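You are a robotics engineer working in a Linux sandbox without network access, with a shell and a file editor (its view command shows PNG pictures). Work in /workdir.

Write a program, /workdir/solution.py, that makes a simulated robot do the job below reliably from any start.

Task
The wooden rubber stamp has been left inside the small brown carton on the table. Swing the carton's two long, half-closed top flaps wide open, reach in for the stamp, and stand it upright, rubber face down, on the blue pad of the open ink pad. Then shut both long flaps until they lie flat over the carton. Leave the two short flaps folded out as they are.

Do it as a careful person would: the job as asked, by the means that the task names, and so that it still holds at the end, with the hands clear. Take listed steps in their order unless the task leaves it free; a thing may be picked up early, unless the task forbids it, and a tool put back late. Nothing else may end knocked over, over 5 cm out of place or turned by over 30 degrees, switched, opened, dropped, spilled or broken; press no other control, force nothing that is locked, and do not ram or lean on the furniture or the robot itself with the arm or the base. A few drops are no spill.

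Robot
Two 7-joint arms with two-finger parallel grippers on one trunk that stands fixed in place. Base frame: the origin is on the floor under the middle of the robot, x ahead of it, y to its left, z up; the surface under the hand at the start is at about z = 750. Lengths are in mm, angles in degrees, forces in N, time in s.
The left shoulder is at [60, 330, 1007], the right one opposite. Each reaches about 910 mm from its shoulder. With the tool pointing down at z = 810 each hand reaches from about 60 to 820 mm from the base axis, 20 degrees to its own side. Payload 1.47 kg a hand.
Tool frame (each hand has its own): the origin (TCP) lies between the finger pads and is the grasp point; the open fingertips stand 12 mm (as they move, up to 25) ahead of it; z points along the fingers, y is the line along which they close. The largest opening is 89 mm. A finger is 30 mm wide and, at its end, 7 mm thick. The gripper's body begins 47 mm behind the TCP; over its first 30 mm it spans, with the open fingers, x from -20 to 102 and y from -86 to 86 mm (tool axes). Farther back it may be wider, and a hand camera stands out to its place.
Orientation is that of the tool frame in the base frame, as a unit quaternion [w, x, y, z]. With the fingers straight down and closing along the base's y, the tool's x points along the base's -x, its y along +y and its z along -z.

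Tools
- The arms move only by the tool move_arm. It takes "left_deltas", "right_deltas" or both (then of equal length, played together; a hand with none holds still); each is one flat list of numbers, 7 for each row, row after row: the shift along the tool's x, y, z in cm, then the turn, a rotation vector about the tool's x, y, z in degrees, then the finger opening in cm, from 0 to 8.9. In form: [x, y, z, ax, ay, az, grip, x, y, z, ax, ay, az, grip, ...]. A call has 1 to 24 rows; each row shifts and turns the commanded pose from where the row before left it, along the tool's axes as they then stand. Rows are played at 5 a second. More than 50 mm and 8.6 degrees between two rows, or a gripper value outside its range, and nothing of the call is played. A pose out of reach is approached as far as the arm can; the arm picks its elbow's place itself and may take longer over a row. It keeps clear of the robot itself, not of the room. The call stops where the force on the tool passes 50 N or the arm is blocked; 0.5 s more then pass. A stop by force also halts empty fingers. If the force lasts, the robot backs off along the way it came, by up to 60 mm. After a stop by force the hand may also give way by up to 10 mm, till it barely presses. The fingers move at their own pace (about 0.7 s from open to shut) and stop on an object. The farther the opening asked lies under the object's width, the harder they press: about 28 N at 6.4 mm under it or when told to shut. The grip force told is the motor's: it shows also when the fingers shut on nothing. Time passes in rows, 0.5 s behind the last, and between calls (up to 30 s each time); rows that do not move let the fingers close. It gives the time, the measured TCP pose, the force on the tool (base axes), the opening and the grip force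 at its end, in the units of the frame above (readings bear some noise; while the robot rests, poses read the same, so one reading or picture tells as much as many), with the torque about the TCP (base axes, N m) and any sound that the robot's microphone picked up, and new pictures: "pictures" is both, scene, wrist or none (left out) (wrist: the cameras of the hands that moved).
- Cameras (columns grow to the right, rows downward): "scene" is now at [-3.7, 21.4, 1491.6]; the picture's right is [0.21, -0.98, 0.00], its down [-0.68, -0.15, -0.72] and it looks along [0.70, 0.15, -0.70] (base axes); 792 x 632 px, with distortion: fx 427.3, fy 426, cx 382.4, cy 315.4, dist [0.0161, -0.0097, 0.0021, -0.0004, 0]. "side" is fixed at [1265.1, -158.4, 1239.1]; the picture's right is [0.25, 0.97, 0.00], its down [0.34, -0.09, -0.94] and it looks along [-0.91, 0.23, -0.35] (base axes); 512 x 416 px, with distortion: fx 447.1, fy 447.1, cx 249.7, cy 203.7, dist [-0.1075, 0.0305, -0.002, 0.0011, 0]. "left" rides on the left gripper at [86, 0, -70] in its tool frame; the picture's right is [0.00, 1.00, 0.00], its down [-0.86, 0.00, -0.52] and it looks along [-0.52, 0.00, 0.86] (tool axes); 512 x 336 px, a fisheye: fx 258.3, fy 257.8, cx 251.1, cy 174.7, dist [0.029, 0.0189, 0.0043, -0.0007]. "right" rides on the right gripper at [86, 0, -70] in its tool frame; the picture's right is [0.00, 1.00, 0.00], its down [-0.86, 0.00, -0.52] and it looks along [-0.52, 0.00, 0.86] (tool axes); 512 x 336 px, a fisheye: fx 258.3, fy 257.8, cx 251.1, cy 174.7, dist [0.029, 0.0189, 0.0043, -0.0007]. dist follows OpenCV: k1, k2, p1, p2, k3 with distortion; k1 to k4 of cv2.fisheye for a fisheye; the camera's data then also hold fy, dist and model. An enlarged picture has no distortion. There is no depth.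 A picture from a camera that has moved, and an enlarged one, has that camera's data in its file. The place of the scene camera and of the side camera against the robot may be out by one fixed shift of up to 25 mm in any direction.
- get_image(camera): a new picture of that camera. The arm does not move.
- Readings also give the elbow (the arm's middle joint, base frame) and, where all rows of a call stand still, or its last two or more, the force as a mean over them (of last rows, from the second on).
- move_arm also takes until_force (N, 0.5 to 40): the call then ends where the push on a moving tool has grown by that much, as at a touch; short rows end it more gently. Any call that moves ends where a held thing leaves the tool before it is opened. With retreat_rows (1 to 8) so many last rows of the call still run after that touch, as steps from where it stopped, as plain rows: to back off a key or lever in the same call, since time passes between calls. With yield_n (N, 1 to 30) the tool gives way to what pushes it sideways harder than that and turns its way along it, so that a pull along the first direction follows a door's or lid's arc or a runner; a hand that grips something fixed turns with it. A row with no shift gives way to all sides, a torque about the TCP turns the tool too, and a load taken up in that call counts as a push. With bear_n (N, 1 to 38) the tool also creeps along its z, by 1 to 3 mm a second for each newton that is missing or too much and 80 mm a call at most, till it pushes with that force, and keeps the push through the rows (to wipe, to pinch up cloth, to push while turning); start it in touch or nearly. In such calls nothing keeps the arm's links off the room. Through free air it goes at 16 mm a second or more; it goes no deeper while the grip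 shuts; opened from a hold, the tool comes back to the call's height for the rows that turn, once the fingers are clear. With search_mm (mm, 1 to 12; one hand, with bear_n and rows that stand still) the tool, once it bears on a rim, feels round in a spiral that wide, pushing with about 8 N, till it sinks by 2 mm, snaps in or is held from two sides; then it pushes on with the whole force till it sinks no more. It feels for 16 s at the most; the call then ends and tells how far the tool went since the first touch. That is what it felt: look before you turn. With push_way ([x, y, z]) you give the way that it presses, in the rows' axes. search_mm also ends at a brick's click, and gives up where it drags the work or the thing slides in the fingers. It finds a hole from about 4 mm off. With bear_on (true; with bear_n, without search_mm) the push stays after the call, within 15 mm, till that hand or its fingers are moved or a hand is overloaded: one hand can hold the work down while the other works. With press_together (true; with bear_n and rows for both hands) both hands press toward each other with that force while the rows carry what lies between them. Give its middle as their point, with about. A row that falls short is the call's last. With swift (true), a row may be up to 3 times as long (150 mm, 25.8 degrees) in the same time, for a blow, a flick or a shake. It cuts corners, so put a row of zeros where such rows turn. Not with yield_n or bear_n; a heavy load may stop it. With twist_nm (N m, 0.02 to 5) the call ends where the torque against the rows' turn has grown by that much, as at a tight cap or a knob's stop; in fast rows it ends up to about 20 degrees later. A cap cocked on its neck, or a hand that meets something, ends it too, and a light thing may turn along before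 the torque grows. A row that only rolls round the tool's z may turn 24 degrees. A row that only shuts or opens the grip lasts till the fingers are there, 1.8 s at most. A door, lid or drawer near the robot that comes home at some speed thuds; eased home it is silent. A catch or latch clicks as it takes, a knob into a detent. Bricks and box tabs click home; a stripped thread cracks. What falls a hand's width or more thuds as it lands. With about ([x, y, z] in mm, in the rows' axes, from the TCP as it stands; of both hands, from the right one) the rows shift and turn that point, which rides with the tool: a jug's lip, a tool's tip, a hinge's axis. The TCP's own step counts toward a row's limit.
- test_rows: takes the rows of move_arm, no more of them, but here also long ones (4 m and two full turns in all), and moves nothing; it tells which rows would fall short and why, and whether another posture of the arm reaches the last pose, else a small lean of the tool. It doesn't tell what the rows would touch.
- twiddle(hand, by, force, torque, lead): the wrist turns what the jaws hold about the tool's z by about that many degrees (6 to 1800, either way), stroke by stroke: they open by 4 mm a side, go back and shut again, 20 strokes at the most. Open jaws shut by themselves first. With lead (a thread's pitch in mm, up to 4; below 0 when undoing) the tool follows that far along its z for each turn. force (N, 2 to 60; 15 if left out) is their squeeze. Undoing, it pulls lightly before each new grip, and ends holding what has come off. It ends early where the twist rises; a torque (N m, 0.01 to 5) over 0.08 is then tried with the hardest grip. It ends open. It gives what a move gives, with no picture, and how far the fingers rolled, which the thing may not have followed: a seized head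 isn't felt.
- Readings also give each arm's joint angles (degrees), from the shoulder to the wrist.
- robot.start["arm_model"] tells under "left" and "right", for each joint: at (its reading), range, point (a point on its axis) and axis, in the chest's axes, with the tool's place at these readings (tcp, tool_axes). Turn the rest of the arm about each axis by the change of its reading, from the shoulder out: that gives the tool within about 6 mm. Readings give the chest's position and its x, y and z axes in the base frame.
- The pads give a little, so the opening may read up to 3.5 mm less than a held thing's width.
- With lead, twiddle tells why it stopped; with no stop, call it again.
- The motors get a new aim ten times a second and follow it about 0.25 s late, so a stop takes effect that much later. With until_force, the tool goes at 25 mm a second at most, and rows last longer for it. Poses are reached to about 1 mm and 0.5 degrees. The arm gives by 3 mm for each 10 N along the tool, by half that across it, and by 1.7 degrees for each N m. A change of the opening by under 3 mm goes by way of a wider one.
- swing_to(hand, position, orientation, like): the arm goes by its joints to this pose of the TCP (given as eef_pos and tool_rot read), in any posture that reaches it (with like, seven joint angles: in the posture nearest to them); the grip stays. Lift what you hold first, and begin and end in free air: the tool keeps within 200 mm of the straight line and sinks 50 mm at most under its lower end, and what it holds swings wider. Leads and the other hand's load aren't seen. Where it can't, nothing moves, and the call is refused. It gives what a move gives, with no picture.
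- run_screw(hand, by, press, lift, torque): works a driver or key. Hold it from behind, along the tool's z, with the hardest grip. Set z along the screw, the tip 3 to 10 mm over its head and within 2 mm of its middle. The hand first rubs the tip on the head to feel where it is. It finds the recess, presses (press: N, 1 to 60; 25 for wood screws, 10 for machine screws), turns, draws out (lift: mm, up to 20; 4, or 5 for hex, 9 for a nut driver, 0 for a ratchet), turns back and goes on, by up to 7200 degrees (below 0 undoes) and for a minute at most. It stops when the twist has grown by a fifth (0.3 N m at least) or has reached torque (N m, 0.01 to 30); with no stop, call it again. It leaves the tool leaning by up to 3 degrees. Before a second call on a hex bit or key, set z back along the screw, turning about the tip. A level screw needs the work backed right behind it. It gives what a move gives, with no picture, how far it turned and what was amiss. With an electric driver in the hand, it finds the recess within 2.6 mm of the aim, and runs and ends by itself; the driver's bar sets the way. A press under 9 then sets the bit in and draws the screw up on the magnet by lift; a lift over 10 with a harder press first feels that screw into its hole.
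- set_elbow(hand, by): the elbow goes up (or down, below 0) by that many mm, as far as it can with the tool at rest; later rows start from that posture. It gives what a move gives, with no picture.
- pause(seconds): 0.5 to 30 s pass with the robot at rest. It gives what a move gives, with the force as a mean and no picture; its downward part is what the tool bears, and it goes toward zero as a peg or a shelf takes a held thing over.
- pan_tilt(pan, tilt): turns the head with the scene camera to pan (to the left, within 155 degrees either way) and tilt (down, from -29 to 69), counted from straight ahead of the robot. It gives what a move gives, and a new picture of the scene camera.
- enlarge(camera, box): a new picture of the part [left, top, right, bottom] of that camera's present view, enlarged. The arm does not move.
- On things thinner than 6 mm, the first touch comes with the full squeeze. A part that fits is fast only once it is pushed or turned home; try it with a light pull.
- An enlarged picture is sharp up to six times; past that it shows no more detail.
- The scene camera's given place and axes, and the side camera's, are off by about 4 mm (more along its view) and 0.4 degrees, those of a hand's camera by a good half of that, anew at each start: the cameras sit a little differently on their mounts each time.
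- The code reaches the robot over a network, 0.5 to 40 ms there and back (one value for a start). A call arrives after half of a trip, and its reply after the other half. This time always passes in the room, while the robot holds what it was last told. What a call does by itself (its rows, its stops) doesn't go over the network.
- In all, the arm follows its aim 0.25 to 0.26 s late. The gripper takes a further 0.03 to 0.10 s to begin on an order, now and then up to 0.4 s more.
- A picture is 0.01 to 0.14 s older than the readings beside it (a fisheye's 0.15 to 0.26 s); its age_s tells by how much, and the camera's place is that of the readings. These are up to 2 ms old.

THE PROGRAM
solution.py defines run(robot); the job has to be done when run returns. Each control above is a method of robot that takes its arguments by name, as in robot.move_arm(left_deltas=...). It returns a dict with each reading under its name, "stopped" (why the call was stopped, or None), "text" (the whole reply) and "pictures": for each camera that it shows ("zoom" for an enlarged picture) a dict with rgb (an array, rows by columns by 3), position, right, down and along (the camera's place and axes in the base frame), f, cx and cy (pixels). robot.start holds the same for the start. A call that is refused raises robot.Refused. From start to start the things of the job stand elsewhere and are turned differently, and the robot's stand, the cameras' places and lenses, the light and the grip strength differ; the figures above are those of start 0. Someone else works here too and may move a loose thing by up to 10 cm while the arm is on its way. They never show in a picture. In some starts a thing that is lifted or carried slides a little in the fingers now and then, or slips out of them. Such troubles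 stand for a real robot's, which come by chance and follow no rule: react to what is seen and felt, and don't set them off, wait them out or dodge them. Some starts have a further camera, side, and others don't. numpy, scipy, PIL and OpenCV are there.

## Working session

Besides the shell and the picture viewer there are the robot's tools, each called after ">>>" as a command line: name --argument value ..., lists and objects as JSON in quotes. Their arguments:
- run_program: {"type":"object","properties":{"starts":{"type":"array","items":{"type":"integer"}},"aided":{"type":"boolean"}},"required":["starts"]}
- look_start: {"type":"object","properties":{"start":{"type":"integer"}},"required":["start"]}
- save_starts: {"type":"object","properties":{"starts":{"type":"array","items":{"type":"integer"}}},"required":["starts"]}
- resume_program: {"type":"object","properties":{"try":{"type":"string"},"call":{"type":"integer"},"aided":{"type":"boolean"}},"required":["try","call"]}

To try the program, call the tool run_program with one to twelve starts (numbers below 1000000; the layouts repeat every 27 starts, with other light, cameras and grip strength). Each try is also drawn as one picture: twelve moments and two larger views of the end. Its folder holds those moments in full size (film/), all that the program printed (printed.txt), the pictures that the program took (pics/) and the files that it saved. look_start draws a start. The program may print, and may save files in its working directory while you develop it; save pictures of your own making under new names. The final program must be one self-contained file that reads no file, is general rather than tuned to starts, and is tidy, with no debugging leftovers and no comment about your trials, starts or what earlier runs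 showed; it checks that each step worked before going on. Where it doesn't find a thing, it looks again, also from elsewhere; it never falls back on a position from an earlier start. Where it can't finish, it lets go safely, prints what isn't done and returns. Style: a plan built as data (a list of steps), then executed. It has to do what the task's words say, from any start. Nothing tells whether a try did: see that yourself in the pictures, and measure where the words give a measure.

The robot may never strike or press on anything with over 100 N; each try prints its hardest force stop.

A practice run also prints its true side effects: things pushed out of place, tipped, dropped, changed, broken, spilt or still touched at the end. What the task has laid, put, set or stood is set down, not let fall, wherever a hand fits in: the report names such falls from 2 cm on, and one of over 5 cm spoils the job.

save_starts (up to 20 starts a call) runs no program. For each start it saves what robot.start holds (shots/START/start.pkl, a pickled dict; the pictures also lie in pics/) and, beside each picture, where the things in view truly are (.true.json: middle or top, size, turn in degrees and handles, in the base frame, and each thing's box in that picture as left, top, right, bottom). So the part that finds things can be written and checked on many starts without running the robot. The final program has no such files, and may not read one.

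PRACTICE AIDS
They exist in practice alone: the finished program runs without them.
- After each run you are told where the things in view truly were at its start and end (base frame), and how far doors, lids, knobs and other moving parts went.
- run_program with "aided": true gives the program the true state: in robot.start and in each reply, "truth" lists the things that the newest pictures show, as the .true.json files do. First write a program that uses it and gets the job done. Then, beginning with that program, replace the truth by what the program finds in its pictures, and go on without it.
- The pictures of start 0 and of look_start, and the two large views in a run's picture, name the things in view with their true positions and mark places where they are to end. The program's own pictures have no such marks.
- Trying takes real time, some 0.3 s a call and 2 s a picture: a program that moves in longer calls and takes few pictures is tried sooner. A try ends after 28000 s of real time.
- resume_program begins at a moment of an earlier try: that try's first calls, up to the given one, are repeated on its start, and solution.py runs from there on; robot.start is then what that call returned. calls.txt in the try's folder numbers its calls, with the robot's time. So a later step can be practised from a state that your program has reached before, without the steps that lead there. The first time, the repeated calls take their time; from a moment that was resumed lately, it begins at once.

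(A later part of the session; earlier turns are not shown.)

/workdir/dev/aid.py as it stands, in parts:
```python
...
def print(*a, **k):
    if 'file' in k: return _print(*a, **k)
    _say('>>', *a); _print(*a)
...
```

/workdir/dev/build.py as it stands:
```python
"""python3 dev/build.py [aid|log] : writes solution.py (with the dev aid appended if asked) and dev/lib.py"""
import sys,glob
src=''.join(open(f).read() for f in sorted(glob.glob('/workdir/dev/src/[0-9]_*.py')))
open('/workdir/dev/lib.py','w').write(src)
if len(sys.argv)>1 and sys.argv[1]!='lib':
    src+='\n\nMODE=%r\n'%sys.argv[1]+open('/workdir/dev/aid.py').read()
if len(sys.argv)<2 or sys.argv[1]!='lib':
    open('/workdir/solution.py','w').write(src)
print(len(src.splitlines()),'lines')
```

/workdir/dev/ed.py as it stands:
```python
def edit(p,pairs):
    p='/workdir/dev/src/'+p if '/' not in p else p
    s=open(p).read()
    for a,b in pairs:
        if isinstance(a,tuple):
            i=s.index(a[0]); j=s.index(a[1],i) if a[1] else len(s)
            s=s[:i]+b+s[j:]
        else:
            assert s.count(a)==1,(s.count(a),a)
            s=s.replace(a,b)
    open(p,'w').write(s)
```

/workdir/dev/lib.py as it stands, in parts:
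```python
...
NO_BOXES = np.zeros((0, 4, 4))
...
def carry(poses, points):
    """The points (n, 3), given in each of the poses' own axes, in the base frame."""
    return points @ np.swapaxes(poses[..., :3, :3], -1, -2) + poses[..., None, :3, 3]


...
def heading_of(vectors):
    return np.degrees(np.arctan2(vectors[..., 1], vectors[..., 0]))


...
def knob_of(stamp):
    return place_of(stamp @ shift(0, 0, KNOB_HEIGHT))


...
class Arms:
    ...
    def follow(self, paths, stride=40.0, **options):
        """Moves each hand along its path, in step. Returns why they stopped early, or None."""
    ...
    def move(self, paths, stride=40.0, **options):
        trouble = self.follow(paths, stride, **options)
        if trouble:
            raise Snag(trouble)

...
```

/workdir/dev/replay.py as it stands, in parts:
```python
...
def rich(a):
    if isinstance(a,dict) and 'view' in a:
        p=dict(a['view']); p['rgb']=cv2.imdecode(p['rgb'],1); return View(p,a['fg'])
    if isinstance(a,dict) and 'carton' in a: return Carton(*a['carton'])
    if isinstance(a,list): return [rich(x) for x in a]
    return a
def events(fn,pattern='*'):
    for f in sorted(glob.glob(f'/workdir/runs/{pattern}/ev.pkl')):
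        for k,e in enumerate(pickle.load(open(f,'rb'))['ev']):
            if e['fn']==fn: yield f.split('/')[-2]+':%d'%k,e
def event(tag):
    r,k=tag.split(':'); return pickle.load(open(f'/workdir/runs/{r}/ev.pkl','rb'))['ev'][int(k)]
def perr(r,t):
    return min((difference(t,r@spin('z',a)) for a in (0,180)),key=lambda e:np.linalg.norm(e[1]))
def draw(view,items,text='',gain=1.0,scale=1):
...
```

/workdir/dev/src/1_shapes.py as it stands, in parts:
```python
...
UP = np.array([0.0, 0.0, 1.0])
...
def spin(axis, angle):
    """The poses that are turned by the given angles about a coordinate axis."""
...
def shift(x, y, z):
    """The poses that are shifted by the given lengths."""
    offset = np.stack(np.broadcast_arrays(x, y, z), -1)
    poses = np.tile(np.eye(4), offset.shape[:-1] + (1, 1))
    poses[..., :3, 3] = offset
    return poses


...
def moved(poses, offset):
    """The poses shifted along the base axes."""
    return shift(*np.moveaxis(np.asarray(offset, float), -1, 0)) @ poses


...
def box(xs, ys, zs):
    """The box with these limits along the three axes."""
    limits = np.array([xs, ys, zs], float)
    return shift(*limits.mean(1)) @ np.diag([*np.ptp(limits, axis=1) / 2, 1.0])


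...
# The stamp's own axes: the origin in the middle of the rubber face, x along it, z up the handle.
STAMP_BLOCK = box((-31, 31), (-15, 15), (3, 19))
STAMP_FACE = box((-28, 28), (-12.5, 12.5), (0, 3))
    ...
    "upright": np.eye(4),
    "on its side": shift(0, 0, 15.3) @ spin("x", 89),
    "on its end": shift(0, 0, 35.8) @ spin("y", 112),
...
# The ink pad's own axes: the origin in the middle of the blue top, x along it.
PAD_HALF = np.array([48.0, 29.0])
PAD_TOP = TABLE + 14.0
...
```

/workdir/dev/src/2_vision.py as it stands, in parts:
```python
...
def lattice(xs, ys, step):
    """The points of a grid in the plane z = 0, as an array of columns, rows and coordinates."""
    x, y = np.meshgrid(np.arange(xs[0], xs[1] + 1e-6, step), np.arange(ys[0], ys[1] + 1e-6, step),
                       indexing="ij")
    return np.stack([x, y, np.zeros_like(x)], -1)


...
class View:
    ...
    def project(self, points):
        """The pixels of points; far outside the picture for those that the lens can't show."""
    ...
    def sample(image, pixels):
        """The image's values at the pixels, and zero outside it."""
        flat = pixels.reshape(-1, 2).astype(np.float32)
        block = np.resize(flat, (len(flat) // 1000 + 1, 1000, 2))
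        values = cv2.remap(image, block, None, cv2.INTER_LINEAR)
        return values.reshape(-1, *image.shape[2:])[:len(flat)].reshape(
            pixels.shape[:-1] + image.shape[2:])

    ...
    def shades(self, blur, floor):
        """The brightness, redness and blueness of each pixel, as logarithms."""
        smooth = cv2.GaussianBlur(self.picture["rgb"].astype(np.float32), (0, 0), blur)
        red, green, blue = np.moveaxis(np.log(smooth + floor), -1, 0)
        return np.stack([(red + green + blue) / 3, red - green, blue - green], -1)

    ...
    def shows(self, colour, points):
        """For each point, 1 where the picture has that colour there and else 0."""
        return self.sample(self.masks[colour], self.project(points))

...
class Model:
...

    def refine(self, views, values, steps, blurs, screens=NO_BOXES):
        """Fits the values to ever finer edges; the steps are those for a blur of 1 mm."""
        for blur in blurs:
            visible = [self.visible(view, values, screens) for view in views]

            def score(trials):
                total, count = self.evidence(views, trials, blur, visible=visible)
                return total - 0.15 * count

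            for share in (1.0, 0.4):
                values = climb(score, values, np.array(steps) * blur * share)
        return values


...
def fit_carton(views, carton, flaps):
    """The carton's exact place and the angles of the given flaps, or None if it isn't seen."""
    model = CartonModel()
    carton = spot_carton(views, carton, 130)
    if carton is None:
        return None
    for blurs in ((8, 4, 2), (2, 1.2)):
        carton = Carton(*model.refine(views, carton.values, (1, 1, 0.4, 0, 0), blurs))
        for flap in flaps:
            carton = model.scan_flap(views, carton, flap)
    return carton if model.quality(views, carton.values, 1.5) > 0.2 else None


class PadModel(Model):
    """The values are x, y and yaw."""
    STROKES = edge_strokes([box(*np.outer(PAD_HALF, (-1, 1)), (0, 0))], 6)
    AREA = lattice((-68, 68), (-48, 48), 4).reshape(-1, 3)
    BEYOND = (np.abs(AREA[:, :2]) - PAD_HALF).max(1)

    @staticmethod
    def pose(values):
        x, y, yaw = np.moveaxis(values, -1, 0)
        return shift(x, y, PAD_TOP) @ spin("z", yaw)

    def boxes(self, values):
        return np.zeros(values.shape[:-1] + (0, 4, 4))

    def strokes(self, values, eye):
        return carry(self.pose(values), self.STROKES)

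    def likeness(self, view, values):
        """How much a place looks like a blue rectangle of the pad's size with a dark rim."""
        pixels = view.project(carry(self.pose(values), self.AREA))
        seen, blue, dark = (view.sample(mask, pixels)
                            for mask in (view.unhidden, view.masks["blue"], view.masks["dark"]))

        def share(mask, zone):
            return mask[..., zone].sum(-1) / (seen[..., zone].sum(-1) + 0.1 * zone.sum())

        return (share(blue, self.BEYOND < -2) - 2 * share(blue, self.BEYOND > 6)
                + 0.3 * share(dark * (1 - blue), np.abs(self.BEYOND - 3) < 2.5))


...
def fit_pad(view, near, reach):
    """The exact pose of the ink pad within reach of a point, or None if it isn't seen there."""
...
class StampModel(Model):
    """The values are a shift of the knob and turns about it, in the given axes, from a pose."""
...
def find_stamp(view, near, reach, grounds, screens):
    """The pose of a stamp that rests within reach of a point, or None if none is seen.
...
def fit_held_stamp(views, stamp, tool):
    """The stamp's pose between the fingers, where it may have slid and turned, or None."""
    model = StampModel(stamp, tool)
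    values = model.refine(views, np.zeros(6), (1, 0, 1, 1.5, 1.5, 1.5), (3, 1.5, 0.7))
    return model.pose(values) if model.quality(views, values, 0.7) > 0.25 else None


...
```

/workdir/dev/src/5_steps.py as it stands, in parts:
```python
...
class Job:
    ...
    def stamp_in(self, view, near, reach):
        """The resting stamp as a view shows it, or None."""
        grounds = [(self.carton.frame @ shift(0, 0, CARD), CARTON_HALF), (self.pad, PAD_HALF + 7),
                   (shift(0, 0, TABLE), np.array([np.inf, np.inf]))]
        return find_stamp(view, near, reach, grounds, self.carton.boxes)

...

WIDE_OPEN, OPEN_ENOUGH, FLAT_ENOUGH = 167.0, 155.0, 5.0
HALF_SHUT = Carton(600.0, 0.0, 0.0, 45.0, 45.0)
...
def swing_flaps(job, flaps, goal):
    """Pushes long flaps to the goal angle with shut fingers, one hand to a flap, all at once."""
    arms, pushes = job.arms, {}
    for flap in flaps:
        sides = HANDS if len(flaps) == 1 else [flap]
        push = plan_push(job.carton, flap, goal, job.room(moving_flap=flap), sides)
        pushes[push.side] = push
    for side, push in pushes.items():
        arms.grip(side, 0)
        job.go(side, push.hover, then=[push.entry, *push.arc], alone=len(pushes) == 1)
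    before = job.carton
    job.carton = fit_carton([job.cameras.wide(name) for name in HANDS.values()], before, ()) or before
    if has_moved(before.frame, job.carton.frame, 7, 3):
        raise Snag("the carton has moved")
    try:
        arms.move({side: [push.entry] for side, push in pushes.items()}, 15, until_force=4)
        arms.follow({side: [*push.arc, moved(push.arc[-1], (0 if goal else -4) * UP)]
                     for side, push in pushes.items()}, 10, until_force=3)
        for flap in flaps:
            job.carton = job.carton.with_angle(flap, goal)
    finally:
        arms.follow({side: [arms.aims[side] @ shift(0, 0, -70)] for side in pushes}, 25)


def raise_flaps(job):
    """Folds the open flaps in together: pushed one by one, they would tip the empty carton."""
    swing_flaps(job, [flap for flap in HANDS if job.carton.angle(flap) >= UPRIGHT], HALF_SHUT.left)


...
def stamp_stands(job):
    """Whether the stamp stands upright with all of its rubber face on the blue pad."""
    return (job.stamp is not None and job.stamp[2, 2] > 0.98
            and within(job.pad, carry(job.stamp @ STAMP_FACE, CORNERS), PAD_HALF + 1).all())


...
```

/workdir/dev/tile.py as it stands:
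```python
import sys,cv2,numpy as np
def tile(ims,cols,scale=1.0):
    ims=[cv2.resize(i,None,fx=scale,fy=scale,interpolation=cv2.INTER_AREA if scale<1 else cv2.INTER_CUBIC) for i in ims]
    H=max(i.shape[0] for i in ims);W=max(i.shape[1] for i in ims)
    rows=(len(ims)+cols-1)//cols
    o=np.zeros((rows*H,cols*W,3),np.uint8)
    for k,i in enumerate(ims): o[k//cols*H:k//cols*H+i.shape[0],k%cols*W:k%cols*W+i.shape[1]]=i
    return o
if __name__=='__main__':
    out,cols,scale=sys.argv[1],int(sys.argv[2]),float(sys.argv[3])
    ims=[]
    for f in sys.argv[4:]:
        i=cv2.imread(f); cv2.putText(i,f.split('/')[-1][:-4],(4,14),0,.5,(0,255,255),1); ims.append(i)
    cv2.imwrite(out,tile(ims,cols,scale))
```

```bash
cd /workdir && for s in 3 9 15 20; do echo "#### $s"; grep -E "^  (fit|find|MOVED|REF|test)|^>>|heard" runs/011_start$s/log.txt | sed 's/array//g; s/  */ /g' | cut -c1-120; done; sed -n '/== fold/,$p' runs/011_start3/log.txt | grep "^  [0-9]" | cut -c1-125
```

```text
#### 3
 fit_carton 0 err (([ 0.8, 1.7, -0.1, 0.5, -2. ]), ([650., -40., 0., 42., 42.])) 2.0s
 fit_pad 1 err [-1.5 0.6 0. ] [0. 0. 0.] 0.4s
 fit_carton 2 err (([ 0.8, 1.7, 0.1, 0.5, -2. ]), ([650., -40., 0., 42., 42.])) 1.8s
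 fit_carton 3 err (([0.3, 1.1, 0.4, 0. , 0. ]), ([650., -40., 0., 42., 42.])) 1.2s
 fit_carton 4 err (([ 0.7, 3.1, 0.2, -1.9, 1. ]), ([650. , -41. , 0. , 41.9, 166.5])) 1.8s
 fit_carton 5 err (([ 1.7, 3.7, -0.2, -1.9, 1. ]), ([650. , -41. , 0. , 41.9, 166.5])) 1.8s
 fit_carton 6 err (([ 2.1, 4.4, -0.2, 0. , 0. ]), ([650. , -41. , 0. , 41.9, 166.5])) 1.3s
 fit_carton 7 err (([ 2.4, 2.4, 0. , -1.5, 0.9]), ([650. , -41. , 0. , 166.5, 166.6])) 1.8s
 find_stamp 8 err [-0.4 2.3 0. ] [ 0. 0. -0.3] 1.5s
 find_stamp 9 err [1. 2.8 0. ] [0. 0. 0.7] 0.9s
 fit_held_stamp 10 err [3.2 7.2 2. ] [ 3. 13.2 -2.1] 0.7s
 fit_held_stamp 11 err [1.1 4.2 4.7] [ 2.1 5.3 -0.3] 0.9s
 fit_pad 12 err None 0.1s
 find_stamp 13 err [-0.4 1.9 0. ] [0. 0. 0.2] 1.7s
 fit_pad 14 err [-0.4 1.9 0. ] [0. 0. 0.] 0.4s
 fit_carton 15 err (([ 2.1, 3.3, 0.2, -1.5, 0.9]), ([650. , -41. , 0. , 166.5, 166.6])) 1.9s
 fit_carton 16 err (([-1.1, 2.8, -0.1, 0. , 0. ]), ([650. , -41. , 0. , 166.5, 166.6])) 1.3s
 fit_carton 17 err (([ 0.3, 3.3, 0.1, -1.7, -0.4]), ([650. , -41. , 0. , 46.7, 45.4])) 1.9s
 fit_carton 18 err (([ 0.3, 3.3, 0.1, -1.7, -0.4]), ([650. , -41. , 0. , 46.7, 45.4])) 1.9s
 fit_carton 19 err (([1.6, 3.6, 0.2, 0. , 0. ]), ([650. , -41. , 0. , 46.7, 45.4])) 1.3s
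 fit_carton 20 err (([1.6, 2.3, 0.1, 2. , 0.6]), ([648.9, -43. , 0.6, 3. , 41.9])) 1.8s
 fit_carton 21 err (([1.6, 2.5, 0.2, 2. , 0.6]), ([648.9, -43. , 0.6, 3. , 41.9])) 1.8s
 fit_carton 22 err (([2. , 1.2, 0.3, 0. , 0. ]), ([648.9, -43. , 0.6, 3. , 41.9])) 1.2s
 138 220s move_ r [637 -53 912] h0 t35 w0.1 F2.5 J [ 18 20 9 111 -48 23 66] e1262 heard: thud
 fit_carton 23 err (([ 1.6, 2.8, 0. , -0.4, 0. ]), ([648.9, -43. , 0.6, 2.9, -0. ])) 1.9s
 find_stamp 24 err [-1.4 1. 0. ] [0. 0. 0.] 1.8s
 fit_pad 25 err [-1. 0.2 0. ] [0. 0. 0.] 0.4s
>> Done.
#### 9
 fit_carton 0 err (([-2. , 1.2, 0.2, -2. , -2. ]), ([600., -40., 0., 42., 42.])) 1.9s
 fit_pad 1 err [-1.5 0.4 0. ] [ 0. 0. -0.4] 0.4s
 fit_carton 2 err (([-2.1, 1.7, 0. , -2. , -2. ]), ([600., -40., 0., 42., 42.])) 1.9s
 fit_carton 3 err (([-1.2, -0.1, -0.4, 0. , 0. ]), ([600., -40., 0., 42., 42.])) 1.3s
 fit_carton 4 err (([-0.8, 2.6, -0.2, -1.9, 3. ]), ([600. , -41. , 0. , 41.9, 167. ])) 1.7s
 fit_carton 5 err (([-0.8, 2.4, -0.2, -1.9, 3. ]), ([600. , -41. , 0. , 41.9, 167. ])) 1.7s
 fit_carton 6 err (([-4.1, 1.9, 0.5, 0. , 0. ]), ([600. , -41. , 0. , 41.9, 167. ])) 1.2s
 fit_carton 7 err (([-0.8, 1. , 0. , -0.4, 2.9]), ([600. , -40. , 0. , 165.4, 167.1])) 1.8s
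 find_stamp 8 err [-0.9 1.2 0. ] [ 0. 0. -0.4] 1.4s
 find_stamp 9 err [-0.2 0. 0. ] [0. 0. 0.4] 0.7s
 fit_held_stamp 10 err [ -7.5 12.4 -44.3] [-3.4 13.6 -2.9] 1.1s
 fit_held_stamp 11 err [-0.5 -0.1 0.9] [-4. -0.3 1.4] 0.5s
 find_stamp 12 err [-1.6 0.2 0. ] [ 0. 0. -0.5] 1.4s
 find_stamp 13 err [0. 0.2 0. ] [0. 0. 0.1] 0.7s
 fit_held_stamp 14 err [ 0.3 1.1 -11. ] [ 1.6 -1. -0.1] 0.8s
 fit_held_stamp 15 err [ 1. -4.7 -41.4] [ 5.2 -5.9 -0.4] 1.0s
 fit_pad 16 err None 0.1s
 find_stamp 17 err [-1.3 1.6 0. ] [0. 0. 0.6] 1.4s
 fit_pad 18 err [-1.2 2.1 0. ] [ 0. 0. -0.2] 0.3s
 fit_carton 19 err (([-0.5, 1.2, 0. , -0.4, 2.9]), ([600. , -40. , 0. , 165.4, 167.1])) 1.9s
 fit_carton 20 err (([0.8, 1.2, 0. , 0. , 0. ]), ([600. , -40. , 0. , 165.4, 167.1])) 1.1s
 fit_carton 21 err (([-0.9, 1.2, 0.3, -0.8, -2. ]), ([599. , -40. , 0. , 45.8, 47. ])) 1.9s
 fit_carton 22 err (([-0.8, 1.2, 0.3, -0.8, -2. ]), ([599. , -40. , 0. , 45.8, 47. ])) 1.9s
 fit_carton 23 err (([-0.7, 1.3, 0.3, 0. , 0. ]), ([599. , -40. , 0. , 45.8, 47. ])) 1.2s
 140 235s move_ l [589 -29 912] h0 t35 w0.2 F0.6 J [ 40 21 -3 109 -44 29 73] e1261 stopped in row 11 (left hand): the fo
 MOVED small carton back flap [599.0, 50.0, 880.0] [595.0, 42.0, 880.0] None None since 139
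 fit_carton 24 err (([-2.3, 1.5, -0.2, 0. , -0.7]), ([598.6, -47.9, 2.3, -0. , 38.2])) 1.9s
 fit_carton 25 err (([-1.9, 1.6, -0.3, 0. , -0.7]), ([598.6, -47.9, 2.3, -0. , 38.2])) 1.8s
 fit_carton 26 err (([-2. , 0.8, 0. , 0. , 0. ]), ([598.6, -47.9, 2.3, -0. , 38.2])) 1.2s
 159 259s move_ r [590 -62 912] h2 t34 w0.2 F1.0 J [ 11 13 18 121 -54 22 71] e1281 stopped in row 11 (right hand): the f
 fit_carton 27 err (([-2.1, 1.6, -0.2, 0. , 0. ]), ([598.6, -47.9, 2.3, -0. , -0. ])) 1.6s
 find_stamp 28 err [-0.8 0.6 0. ] [0. 0. 0.2] 1.8s
 fit_pad 29 err [-1. 0.1 0. ] [ 0. 0. -0.4] 0.5s
>> Done.
#### 15
 fit_carton 0 err (([ 1.1, 1.1, 0.2, -2. , -2. ]), ([650., -90., 0., 42., 42.])) 1.9s
 fit_pad 1 err [-3.1 2. 0. ] [0. 0. 0.5] 0.3s
 fit_carton 2 err (([ 1.1, 1.1, 0. , -2. , -2. ]), ([650., -90., 0., 42., 42.])) 1.8s
 fit_carton 3 err (([-0.2, 0. , 0.5, 0. , 0. ]), ([650., -90., 0., 42., 42.])) 1.2s
 fit_carton 4 err (([-1.7, 2.3, 0.4, -4.4, 1.1]), ([650. , -90. , 0. , 41.9, 166.4])) 1.8s
 fit_carton 5 err (([-1.7, 2.3, 0.2, -4.4, 1.1]), ([650. , -90. , 0. , 41.9, 166.4])) 1.9s
 fit_carton 6 err (([5.9, 1.5, 0.3, 0. , 0. ]), ([650. , -90. , 0. , 41.9, 166.4])) 1.2s
 fit_carton 7 err (([0.3, 2.1, 0.2, 1.3, 1. ]), ([650. , -90. , 0. , 166.2, 166.5])) 1.9s
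 find_stamp 8 err [-2.5 1.9 0. ] [0. 0. 0.4] 1.4s
 find_stamp 9 err [-2.7 -0. 0. ] [ 0. 0. -0.] 0.8s
 fit_held_stamp 10 err [-2.4 1.8 -0.4] [0.1 2.6 1.8] 0.7s
 fit_held_stamp 11 err [-0.6 -1.7 8.3] [-5.1 -1.3 1. ] 0.7s
 find_stamp 12 err [-2.9 -0.2 0. ] [ 0. 0. -0.] 1.2s
 find_stamp 13 err [-2.5 1.3 0. ] [ 0. 0. -0.] 0.8s
 fit_held_stamp 14 err [-1.4 0.5 -3.6] [-0.5 -4. 0.5] 0.9s
 fit_held_stamp 15 err [-2.7 1. -1.8] [-1.6 -3.4 0.7] 1.2s
 fit_pad 16 err [-1.7 2.1 0. ] [0. 0. 0.9] 0.4s
 find_stamp 17 err [-3.1 2.2 0. ] [ 0. 0. -0.5] 1.7s
 fit_pad 18 err [-3.6 9.2 0. ] [0. 0. 0.2] 0.4s
 fit_carton 19 err (([ 0.9, -0.1, 0.3, 3.8, 1. ]), ([650. , -89. , 0. , 166.2, 166.5])) 1.8s
 fit_carton 20 err (([1.7, 1.7, 0.3, 0. , 0. ]), ([650. , -89. , 0. , 166.2, 166.5])) 1.1s
 fit_carton 21 err (([ 1.4, 1.6, 0. , -2.6, 0.6]), ([649. , -89. , 0. , 45.1, 44.4])) 1.8s
 fit_carton 22 err (([ 1.2, 1.6, 0. , -2.6, 0.6]), ([649. , -89. , 0. , 45.1, 44.4])) 1.8s
 fit_carton 23 err (([1.9, 0.9, 0.1, 0. , 0. ]), ([649. , -89. , 0. , 45.1, 44.4])) 1.1s
 140 235s move_ l [640 -76 912] h0 t34 w0.0 F1.2 J [ 57 35 -23 92 -19 30 56] e1220 stopped in row 11 (left hand): the fo
 fit_carton 24 err (([0.1, 1.4, 0.1, 0. , 0.2]), ([648.9, -92. , 0.6, -0. , 37.3])) 1.9s
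 fit_carton 25 err (([ 1.7, 1.1, 0. , 0. , -2.3]), ([648.9, -92. , 0.6, -0. , 37.3])) 1.7s
 fit_carton 26 err (([0.5, 0. , 0.3, 0. , 0. ]), ([648.9, -92. , 0.6, -0. , 37.3])) 1.1s
 159 259s move_ r [ 641 -101 912] h0 t35 w0.0 F0.8 J [ 13 18 9 116 -48 20 63] e1272 stopped in row 11 (right hand): the 
 fit_carton 27 err (([-0.2, 1.2, 0.1, 0. , 0. ]), ([648.9, -92. , 0.6, -0. , -0. ])) 1.9s
 find_stamp 28 err [-2.6 1.4 0. ] [0. 0. 0.9] 1.7s
 fit_pad 29 err [-2.6 1.8 0. ] [0. 0. 0.5] 0.6s
>> Done.
#### 20
 fit_carton 0 err (([ 3.3, -0.4, 0. , -2. , 0.5]), ([ 600., -140., 0., 42., 42.])) 1.9s
 fit_pad 1 err [1.2 0.4 0. ] [ 0. 0. -0.5] 0.4s
 fit_carton 2 err (([ 2.8, -0.9, 0.2, -2. , -2. ]), ([ 600., -140., 0., 42., 42.])) 1.9s
 fit_carton 3 err (([ 2.8, -2.1, -0.2, 0. , 0. ]), ([ 600., -140., 0., 42., 42.])) 1.2s
 fit_carton 4 err (([ 3.7, 0. , 0. , -1.9, 2.3]), ([ 600. , -140. , 0. , 41.9, 165.2])) 1.8s
 fit_carton 5 err (([ 3.7, 0. , 0. , -1.9, 2.3]), ([ 600. , -140. , 0. , 41.9, 165.2])) 1.9s
 fit_carton 6 err (([2.5, 1.2, 0. , 0. , 0. ]), ([ 600. , -140. , 0. , 41.9, 165.2])) 1.3s
 fit_carton 7 err (([ 2.4, -0.8, 0. , 2.1, -0.3]), ([ 600. , -140. , 0. , 165.4, 165.3])) 1.8s
 find_stamp 8 err [0.6 0. 0. ] [ 0. 0. -0.] 1.5s
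 find_stamp 9 err [ 0. -0.7 0. ] [0. 0. 1.1] 0.9s
 fit_held_stamp 10 err [-1.1 -0.3 -7.3] [ 0.8 -2.5 0. ] 0.7s
 fit_held_stamp 11 err [3. 0.9 0.5] [ 2. -1.4 0.4] 0.7s
 fit_pad 12 err None 0.1s
 find_stamp 13 err [1.4 0.2 0. ] [ 0. 0. -0.3] 1.6s
 fit_pad 14 err [2.2 2.5 0. ] [ 0. 0. -0.9] 0.5s
 fit_carton 15 err (([ 3.2, -0.3, 0. , 4.6, 2.2]), ([ 600. , -140. , 0. , 165.4, 165.3])) 2.0s
 fit_carton 16 err (([ 2.4, 2. , -0.5, 0. , 0. ]), ([ 600. , -140. , 0. , 165.4, 165.3])) 1.3s
 fit_carton 17 err (([ 3.5, -0.3, -0.5, -2.1, 0.3]), ([ 600. , -139. , 0. , 44.6, 47.2])) 2.0s
 fit_carton 18 err (([ 2.3, -0.4, -0.3, -2.1, 0.3]), ([ 600. , -139. , 0. , 44.6, 47.2])) 1.8s
 fit_carton 19 err (([ 2.3, -0.8, 0. , 0. , 0. ]), ([ 600. , -139. , 0. , 44.6, 47.2])) 1.2s
 MOVED small carton back flap [600.0, -49.0, 880.0] [597.0, -55.0, 880.0] None None since 118
 fit_carton 20 err (([ 2.4, -0.4, -0.2, -0.6, -1.3]), ([ 598.8, -145. , 1.1, 0.6, 38.8])) 1.9s
 fit_carton 21 err (([ 2.4, -0.5, -0.1, -0.6, -1.3]), ([ 598.8, -145. , 1.1, 0.6, 38.8])) 1.9s
 fit_carton 22 err (([ 2.7, -0.9, -0.2, 0. , 0. ]), ([ 598.8, -145. , 1.1, 0.6, 38.8])) 1.3s
 138 220s move_ r [ 588 -158 912] h1 t35 w0.0 F1.3 J [ -2 6 18 132 -52 12 62] e1295 stopped in row 11 (right hand): the 
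 fit_carton 23 err (([ 2.3, -0.1, -0.2, -0.6, 0. ]), ([ 598.8, -145. , 1.1, 0.6, -0. ])) 1.9s
 find_stamp 24 err [ 1.4 -0.7 0. ] [ 0. 0. -1.] 1.8s
 fit_pad 25 err [2.1 2. 0. ] [ 0. 0. -0.7] 0.5s
>> Done.
  84 136s move_ l [ 553  116 1097] h-2 t32 w88.8 F0.4 J [ -5 -13  27 121   4  38  24] e1303 
  86 138s move_ r [ 553 -197 1096] h2 t32 w88.8 F1.0 J [  8 -17   6 126   5  38  14] e1302 
  89 144s move_ l [ 553  116 1098] h-2 t32 w0.1 F1.2 J [ -5 -13  27 121   4  38  24] e1303 
  91 147s move_ l [620 206 916] h-75 t55 w0.1 F0.4 J [   1   20   -6  112   70   62 -124] e1265 
  92 148s move_ r [ 552 -197 1096] h2 t32 w0.0 F0.7 J [  8 -17   6 126   5  38  14] e1302 
  94 152s move_ r [ 618 -288  914] h74 t55 w0.0 F0.5 J [  12   25  -30  109   72   76 -128] e1253 
  97 157s move_ l [634 150 877] h-75 t55 w0.1 F0.7 J [   5   26   -2  110   76   55 -126] e1248 
  98 165s move_ l [634  21 964] h-75 t55 w0.1 F1.0 J [  15   21    4  104   72   45 -108] e1263 
  99 166s move_ l [634  13 963] h-75 t55 w0.1 F1.0 J [  15   22    4  104   72   44 -108] e1260 
  100 167s move_ l [ 620   69 1002] h-74 t55 w0.1 F0.9 J [  11   14    1  109   69   51 -106] e1278 
  102 171s move_ l [ 552  116 1099] h-2 t32 w0.1 F0.9 J [  3 -13  20 121   1  38  27] e1301 
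  103 172s move_ l [ 552  116 1099] h-2 t32 w88.6 F0.2 J [  3 -13  20 121   1  38  26] e1301 
  105 175s move_ r [ 551 -196 1096] h2 t32 w0.0 F0.7 J [ 14 -17   1 126   3  38  16] e1302 
  106 177s move_ r [ 551 -196 1096] h2 t32 w88.9 F0.5 J [ 14 -17   1 126   3  38  16] e1302 
  111 183s move_ l [ 552  116 1099] h-2 t32 w0.0 F0.6 J [  3 -13  20 121   1  38  26] e1305 
  113 185s move_ r [ 552 -300 1097] h2 t32 w88.9 F0.7 J [ 12 -20 -10 128   8  41   0] e1300 
  115 187s move_ l [ 599   15 1031] h0 t35 w0.0 F0.7 J [  7  11  30 106 -39  41  60] e1287 
  118 192s move_ l [639  15 973] h0 t35 w0.0 F0.7 J [  9  21  26 102 -47  37  65] e1264 
  119 195s move_ l [640 -28 920] h0 t35 w0.0 F0.7 J [ 16  29  22  97 -55  36  74] e1237 stopped in row 10 (left hand): the fo
  120 197s move_ l [599 -28 977] h0 t35 w0.0 F0.8 J [ 15  19  26 103 -48  40  71] e1269 
  122 199s move_ l [ 554  114 1098] h-2 t32 w0.0 F0.4 J [  3 -12  20 120   0  38  26] e1305 
  123 200s move_ l [ 554  115 1098] h-2 t32 w88.8 F1.0 J [  3 -12  20 121   0  38  26] e1305 
  125 202s move_ r [ 551 -196 1097] h2 t32 w88.9 F0.7 J [ 13 -17   1 126   3  39  16] e1305 
  130 208s move_ r [ 551 -196 1098] h2 t32 w0.1 F0.5 J [ 13 -17   1 126   3  39  16] e1305 
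  132 210s move_ l [ 555  216 1099] h-2 t32 w88.8 F0.2 J [  2 -18   9 126   9  39   9] e1303 
  134 212s move_ r [ 598  -92 1027] h0 t34 w0.1 F0.7 J [ 12   2  15 118 -29  32  47] e1299 
  137 217s move_ r [637 -92 970] h0 t34 w0.1 F0.8 J [ 12  12  13 114 -37  26  53] e1280 
  138 220s move_ r [637 -53 912] h0 t35 w0.1 F2.5 J [ 18  20   9 111 -48  23  66] e1262  heard: thud
  139 222s move_ r [596 -55 968] h0 t34 w0.1 F1.2 J [ 18   9  13 117 -40  28  60] e1287 
  141 224s move_ l [ 555  113 1098] h-2 t32 w88.8 F1.0 J [  3 -12  20 120   0  39  27] e1306 
  143 226s move_ r [ 552 -197 1097] h2 t32 w0.1 F0.6 J [ 13 -17   1 126   3  39  16] e1303 
  144 227s move_ r [ 552 -196 1097] h2 t32 w88.7 F0.9 J [ 13 -17   1 126   3  39  16] e1303 
  148 232s move_ l [702 176 980] h0 t31 w88.8 F0.6 J [  1  18  15 103 -24  30  32] e1266 
  151 236s move_ l [ 554  112 1098] h-2 t32 w88.8 F0.0 J [  2 -12  21 120   0  38  27] e1303 
```

```bash
cd /workdir && python3 - <<'EOF'
import sys; sys.path.insert(0,'dev')
from replay import *
ims=[]
for tag in ('011_start3:10','011_start9:10','011_start9:15','011_start20:11'):
    e=event(tag); a=rich(e['args']); t=e['truth']
    ims.append(draw(a[0][0],[(StampModel(t),np.zeros(6),(0,255,0),NO_BOXES)],tag,gain=1.5))
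for tag in ('011_start3:12','011_start9:16','011_start20:12','011_start15:18'):
    e=event(tag); a=rich(e['args']); t=e['truth']
    ims.append(draw(a[0],[(PadModel(),np.array([*t[:2,3],heading_of(t[:3,0])]),(0,255,0),NO_BOXES)],tag,gain=1.5))
cv2.imwrite('dev/t.png',tile(ims,4,.8))
EOF
```

```text
(no output)
```

View /workdir/dev/t.png

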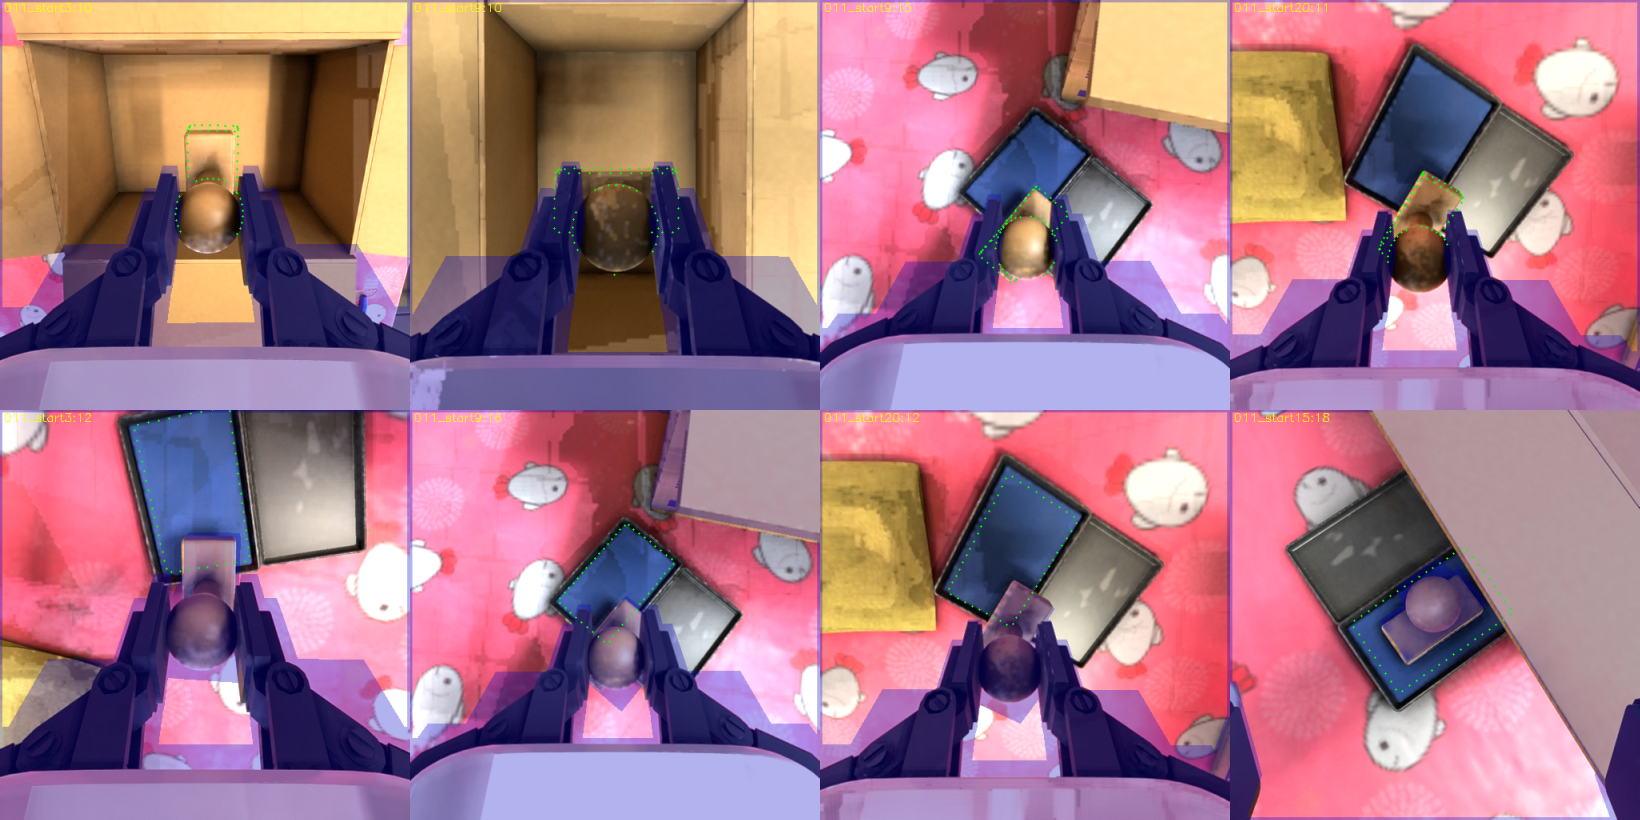

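```bash
cd /workdir && python3 - <<'EOF'
import sys; sys.path.insert(0,'dev')
from replay import *
ims=[]
for tag in ('011_start3:1','011_start9:1','011_start20:1','009_start0:1'):
    e=event(tag); a=rich(e['args']); t=e['result']; v=a[0]
    t=fit_pad(v,a[1],a[2])
    g=lattice((-75,75),(-120,120),.4)
    im=v.sample(v.picture['rgb'][...,::-1].copy(),v.project(carry(t,g)))
    im=(im*1.5).clip(0,255).astype(np.uint8)
    ims.append(im)
    b=v.shows('blue',carry(t,g))
    print((b[:,250:350].mean(1)>.5).sum()*.4,(b[140:240].mean(0)>.5).sum()*.4, [round(float(x),1) for x in np.percentile(v.shades(1,4)[...,0],[10,50,90])])
cv2.imwrite('dev/t.png',tile(ims,2,1))
# stamp dims
ims=[]
for tag in ('011_start3:24','011_start9:28','011_start20:24','011_start15:8'):
    e=event(tag); a=rich(e['args']); t=find_stamp(*a)
    v=a[0]; im=draw(v,[(StampModel(t),np.zeros(6),(0,255,0),NO_BOXES)],gain=1.5,scale=2)
    u=(v.project(knob_of(t))*2).astype(int); ims.append(im[max(0,u[1]-200):u[1]+200,max(0,u[0]-200):u[0]+200])
cv2.imwrite('dev/t2.png',tile(ims,4,1))
EOF
```

```text
101.2 66.4 [4.1, 4.7, 5.0]
103.60000000000001 66.4 [4.0, 4.7, 5.0]
103.60000000000001 66.4 [4.3, 4.9, 5.2]
102.0 64.4 [3.6, 4.7, 5.0]
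```

View /workdir/dev/t.png

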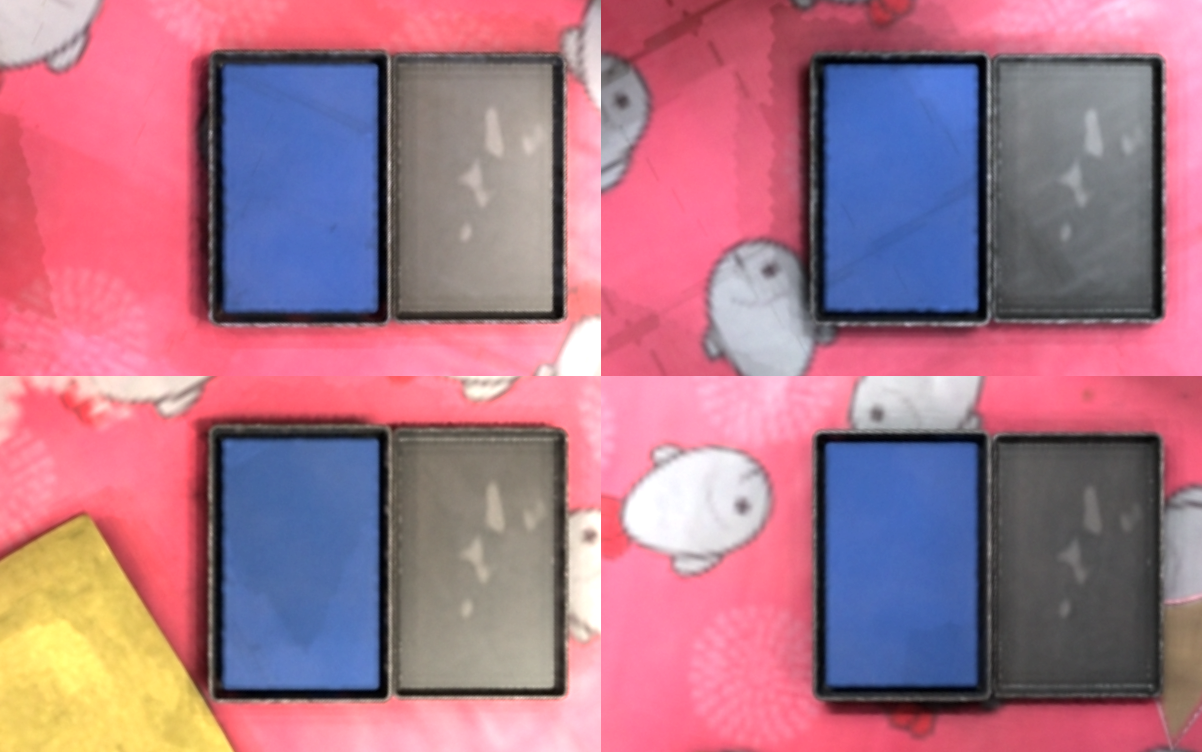

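View /workdir/dev/t2.png

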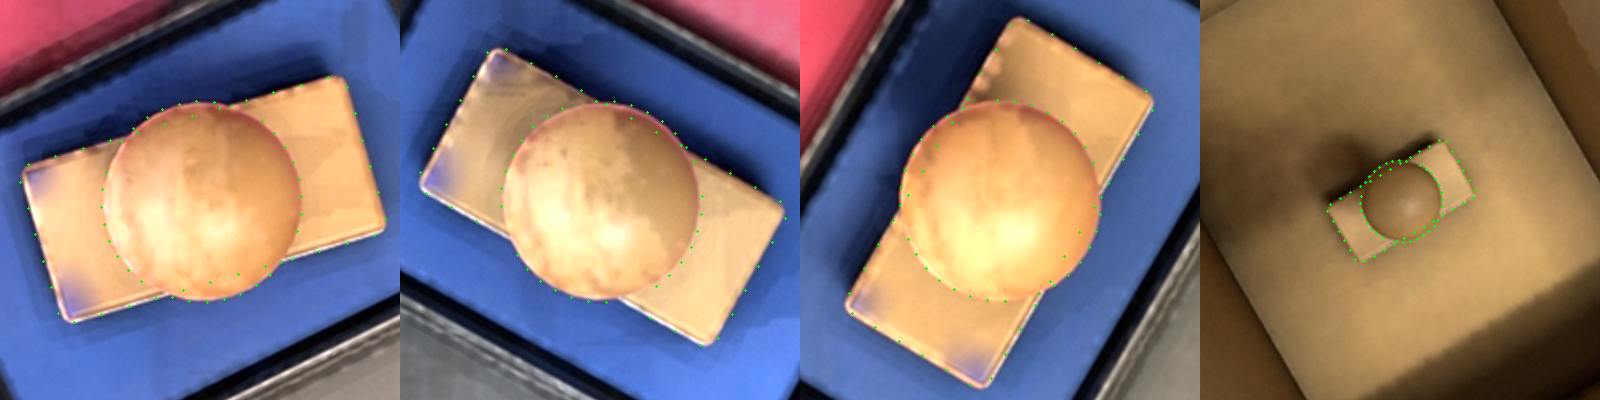

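```bash
cd /workdir/dev && python3 - <<'EOF'
from ed import edit
edit('1_shapes.py',[
('PAD_HALF = np.array([48.0, 29.0])','PAD_HALF = np.array([50.0, 31.0])'),
('STAMP_BLOCK = box((-31, 31), (-15, 15), (3, 19))','STAMP_BLOCK = box((-31, 31), (-14.5, 14.5), (3, 19))'),
('shift(0, 0, 15.3) @ spin("x", 89)','shift(0, 0, 14.4) @ spin("x", 88.3)'),
])
edit('2_vision.py',[
('''    def refine(self, views, values, steps, blurs, screens=NO_BOXES):
        """Fits the values to ever finer edges; the steps are those for a blur of 1 mm."""
''','''    def refine(self, views, values, steps, blurs, screens=NO_BOXES, leeway=np.inf):
        """Fits the values to ever finer edges; the steps are those for a blur of 1 mm.

        A value that strays from zero by its leeway costs as much as one stroke can earn.
        """
'''),
('return total - 0.15 * count\n','return total - 0.15 * count - ((trials / leeway) ** 2).sum(-1)\n'),
('''    values = model.refine(views, np.zeros(6), (1, 0, 1, 1.5, 1.5, 1.5), (3, 1.5, 0.7))''','''    values = model.refine(views, np.zeros(6), (1, 0.5, 1, 1.5, 1.5, 1.5), (2.5, 1.4, 0.7),
                          leeway=np.array([4, 2, 4, 3, 7, 5]))'''),
('AREA = lattice((-68, 68), (-48, 48), 4)','AREA = lattice((-68, 68), (-50, 50), 4)'),
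])
edit('5_steps.py',[
('HALF_SHUT.left)','FOLDED_IN)'),
('WIDE_OPEN, OPEN_ENOUGH, FLAT_ENOUGH = 167.0, 155.0, 5.0','WIDE_OPEN, OPEN_ENOUGH, FOLDED_IN, FLAT_ENOUGH = 167.0, 155.0, 72.0, 5.0'),
(('        arms.follow({side: [*push.arc, moved(','        for flap in flaps:\n            job.carton ='),'''        if goal > 0:
            arms.follow({side: push.arc for side, push in pushes.items()}, 10, until_force=3)
        else:
            arms.move({push.side: push.arc[:-1]}, 10, until_force=3)
            arms.follow({push.side: [push.arc[-1], moved(push.arc[-1], -7 * UP)]}, 2, until_force=3.5)
'''),
('PAD_HALF + 1).all())','PAD_HALF - 2).all())'),
('(self.pad, PAD_HALF + 7)','(self.pad, PAD_HALF + 5)'),
])
EOF
cd .. && python3 dev/build.py aid && cat > dev/t_fit.py <<'EOF'
from replay import *
fn=sys.argv[1]; pat=sys.argv[2] if len(sys.argv)>2 else '*'
lim=float(sys.argv[3]) if len(sys.argv)>3 else 0
errs=[]
for tag,e in events(fn,pat):
    a=rich(e['args']); t=rich(e['truth'])
    if t is None: continue
    r=getattr(lib,fn)(*a)
    if r is None: print(tag,None); continue
    if fn=='fit_carton': d=r.values-t.values
    else:
        o,w=perr(r,t); d=np.r_[o,w]
    errs.append(d)
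    if np.abs(d).max()>lim: print(tag,d)
errs=np.array(errs); print(len(errs),'mean',errs.mean(0),'sd',errs.std(0),'max',np.abs(errs).max(0))
EOF
python3 dev/t_fit.py fit_held_stamp '*' 0; python3 dev/t_fit.py fit_pad '*' 3.5
```

```text
1570 lines
009_start0:10 [ 1.2  1.  -2.7 -0.2  0.3  1.1]
009_start0:11 [-0.3 -1.6 -2.1  1.   1.2  0.3]
009_start16:10 [ 0.3 -0.5  1.  -0.1  0.  -1. ]
009_start16:11 [-0.7 -1.8 -0.6 -0.6 -1.3 -0.6]
009_start16:14 [ 0.4 -1.2 -1.9  1.1 -0.6  0.1]
009_start16:15 [ 1.7 -4.3  0.4  2.1  4.6 -2.8]
011_start15:10 [-2.   1.1  0.6  0.2  2.   0.2]
011_start15:11 [-1.2  0.   0.5 -0.2  1.2  0. ]
011_start15:14 [-1.4  0.4 -0.2 -0.2 -3.   1.6]
011_start15:15 [-1.1  1.2 -1.3  1.5 -2.6  1.8]
011_start20:10 [-0.5 -0.7 -0.5  0.  -0.8  1.2]
011_start20:11 [ 2.8  0.7  0.8  1.  -0.9  1.7]
011_start3:10 [2.7 2.2 6.2 3.3 3.4 0.5]
011_start3:11 [ 2.1  2.2  2.2  0.7  1.3 -1.9]
011_start9:10 [-0.4 -0.4 -1.1 -1.  -0.2 -0.5]
011_start9:11 [ 0.1  0.8 -1.2  0.4 -0.3  0.4]
011_start9:14 [ 0.8  0.5 -4.2  0.4 -0.9  1.2]
011_start9:15 [ 1.6  0.6 -2.7  0.6  0.4  0.9]
18 mean [ 0.3  0.  -0.4  0.6  0.2  0.2] sd [1.4 1.5 2.2 1.  1.8 1.2] max [2.8 4.3 6.2 3.3 4.6 2.8]
009_start16:16 None
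009_start16:18 None
011_start15:18 [-6.4 11.8  0.   0.   0.  -4. ]
011_start20:12 None
011_start3:12 None
011_start9:16 None
011_start9:18 [-3.6  0.7  0.   0.   0.  -0.6]
22 mean [-1.1  0.7  0.   0.   0.  -0.4] sd [1.8 2.8 0.  0.  0.  1.1] max [ 6.4 11.8  0.   0.   0.   4. ]
```

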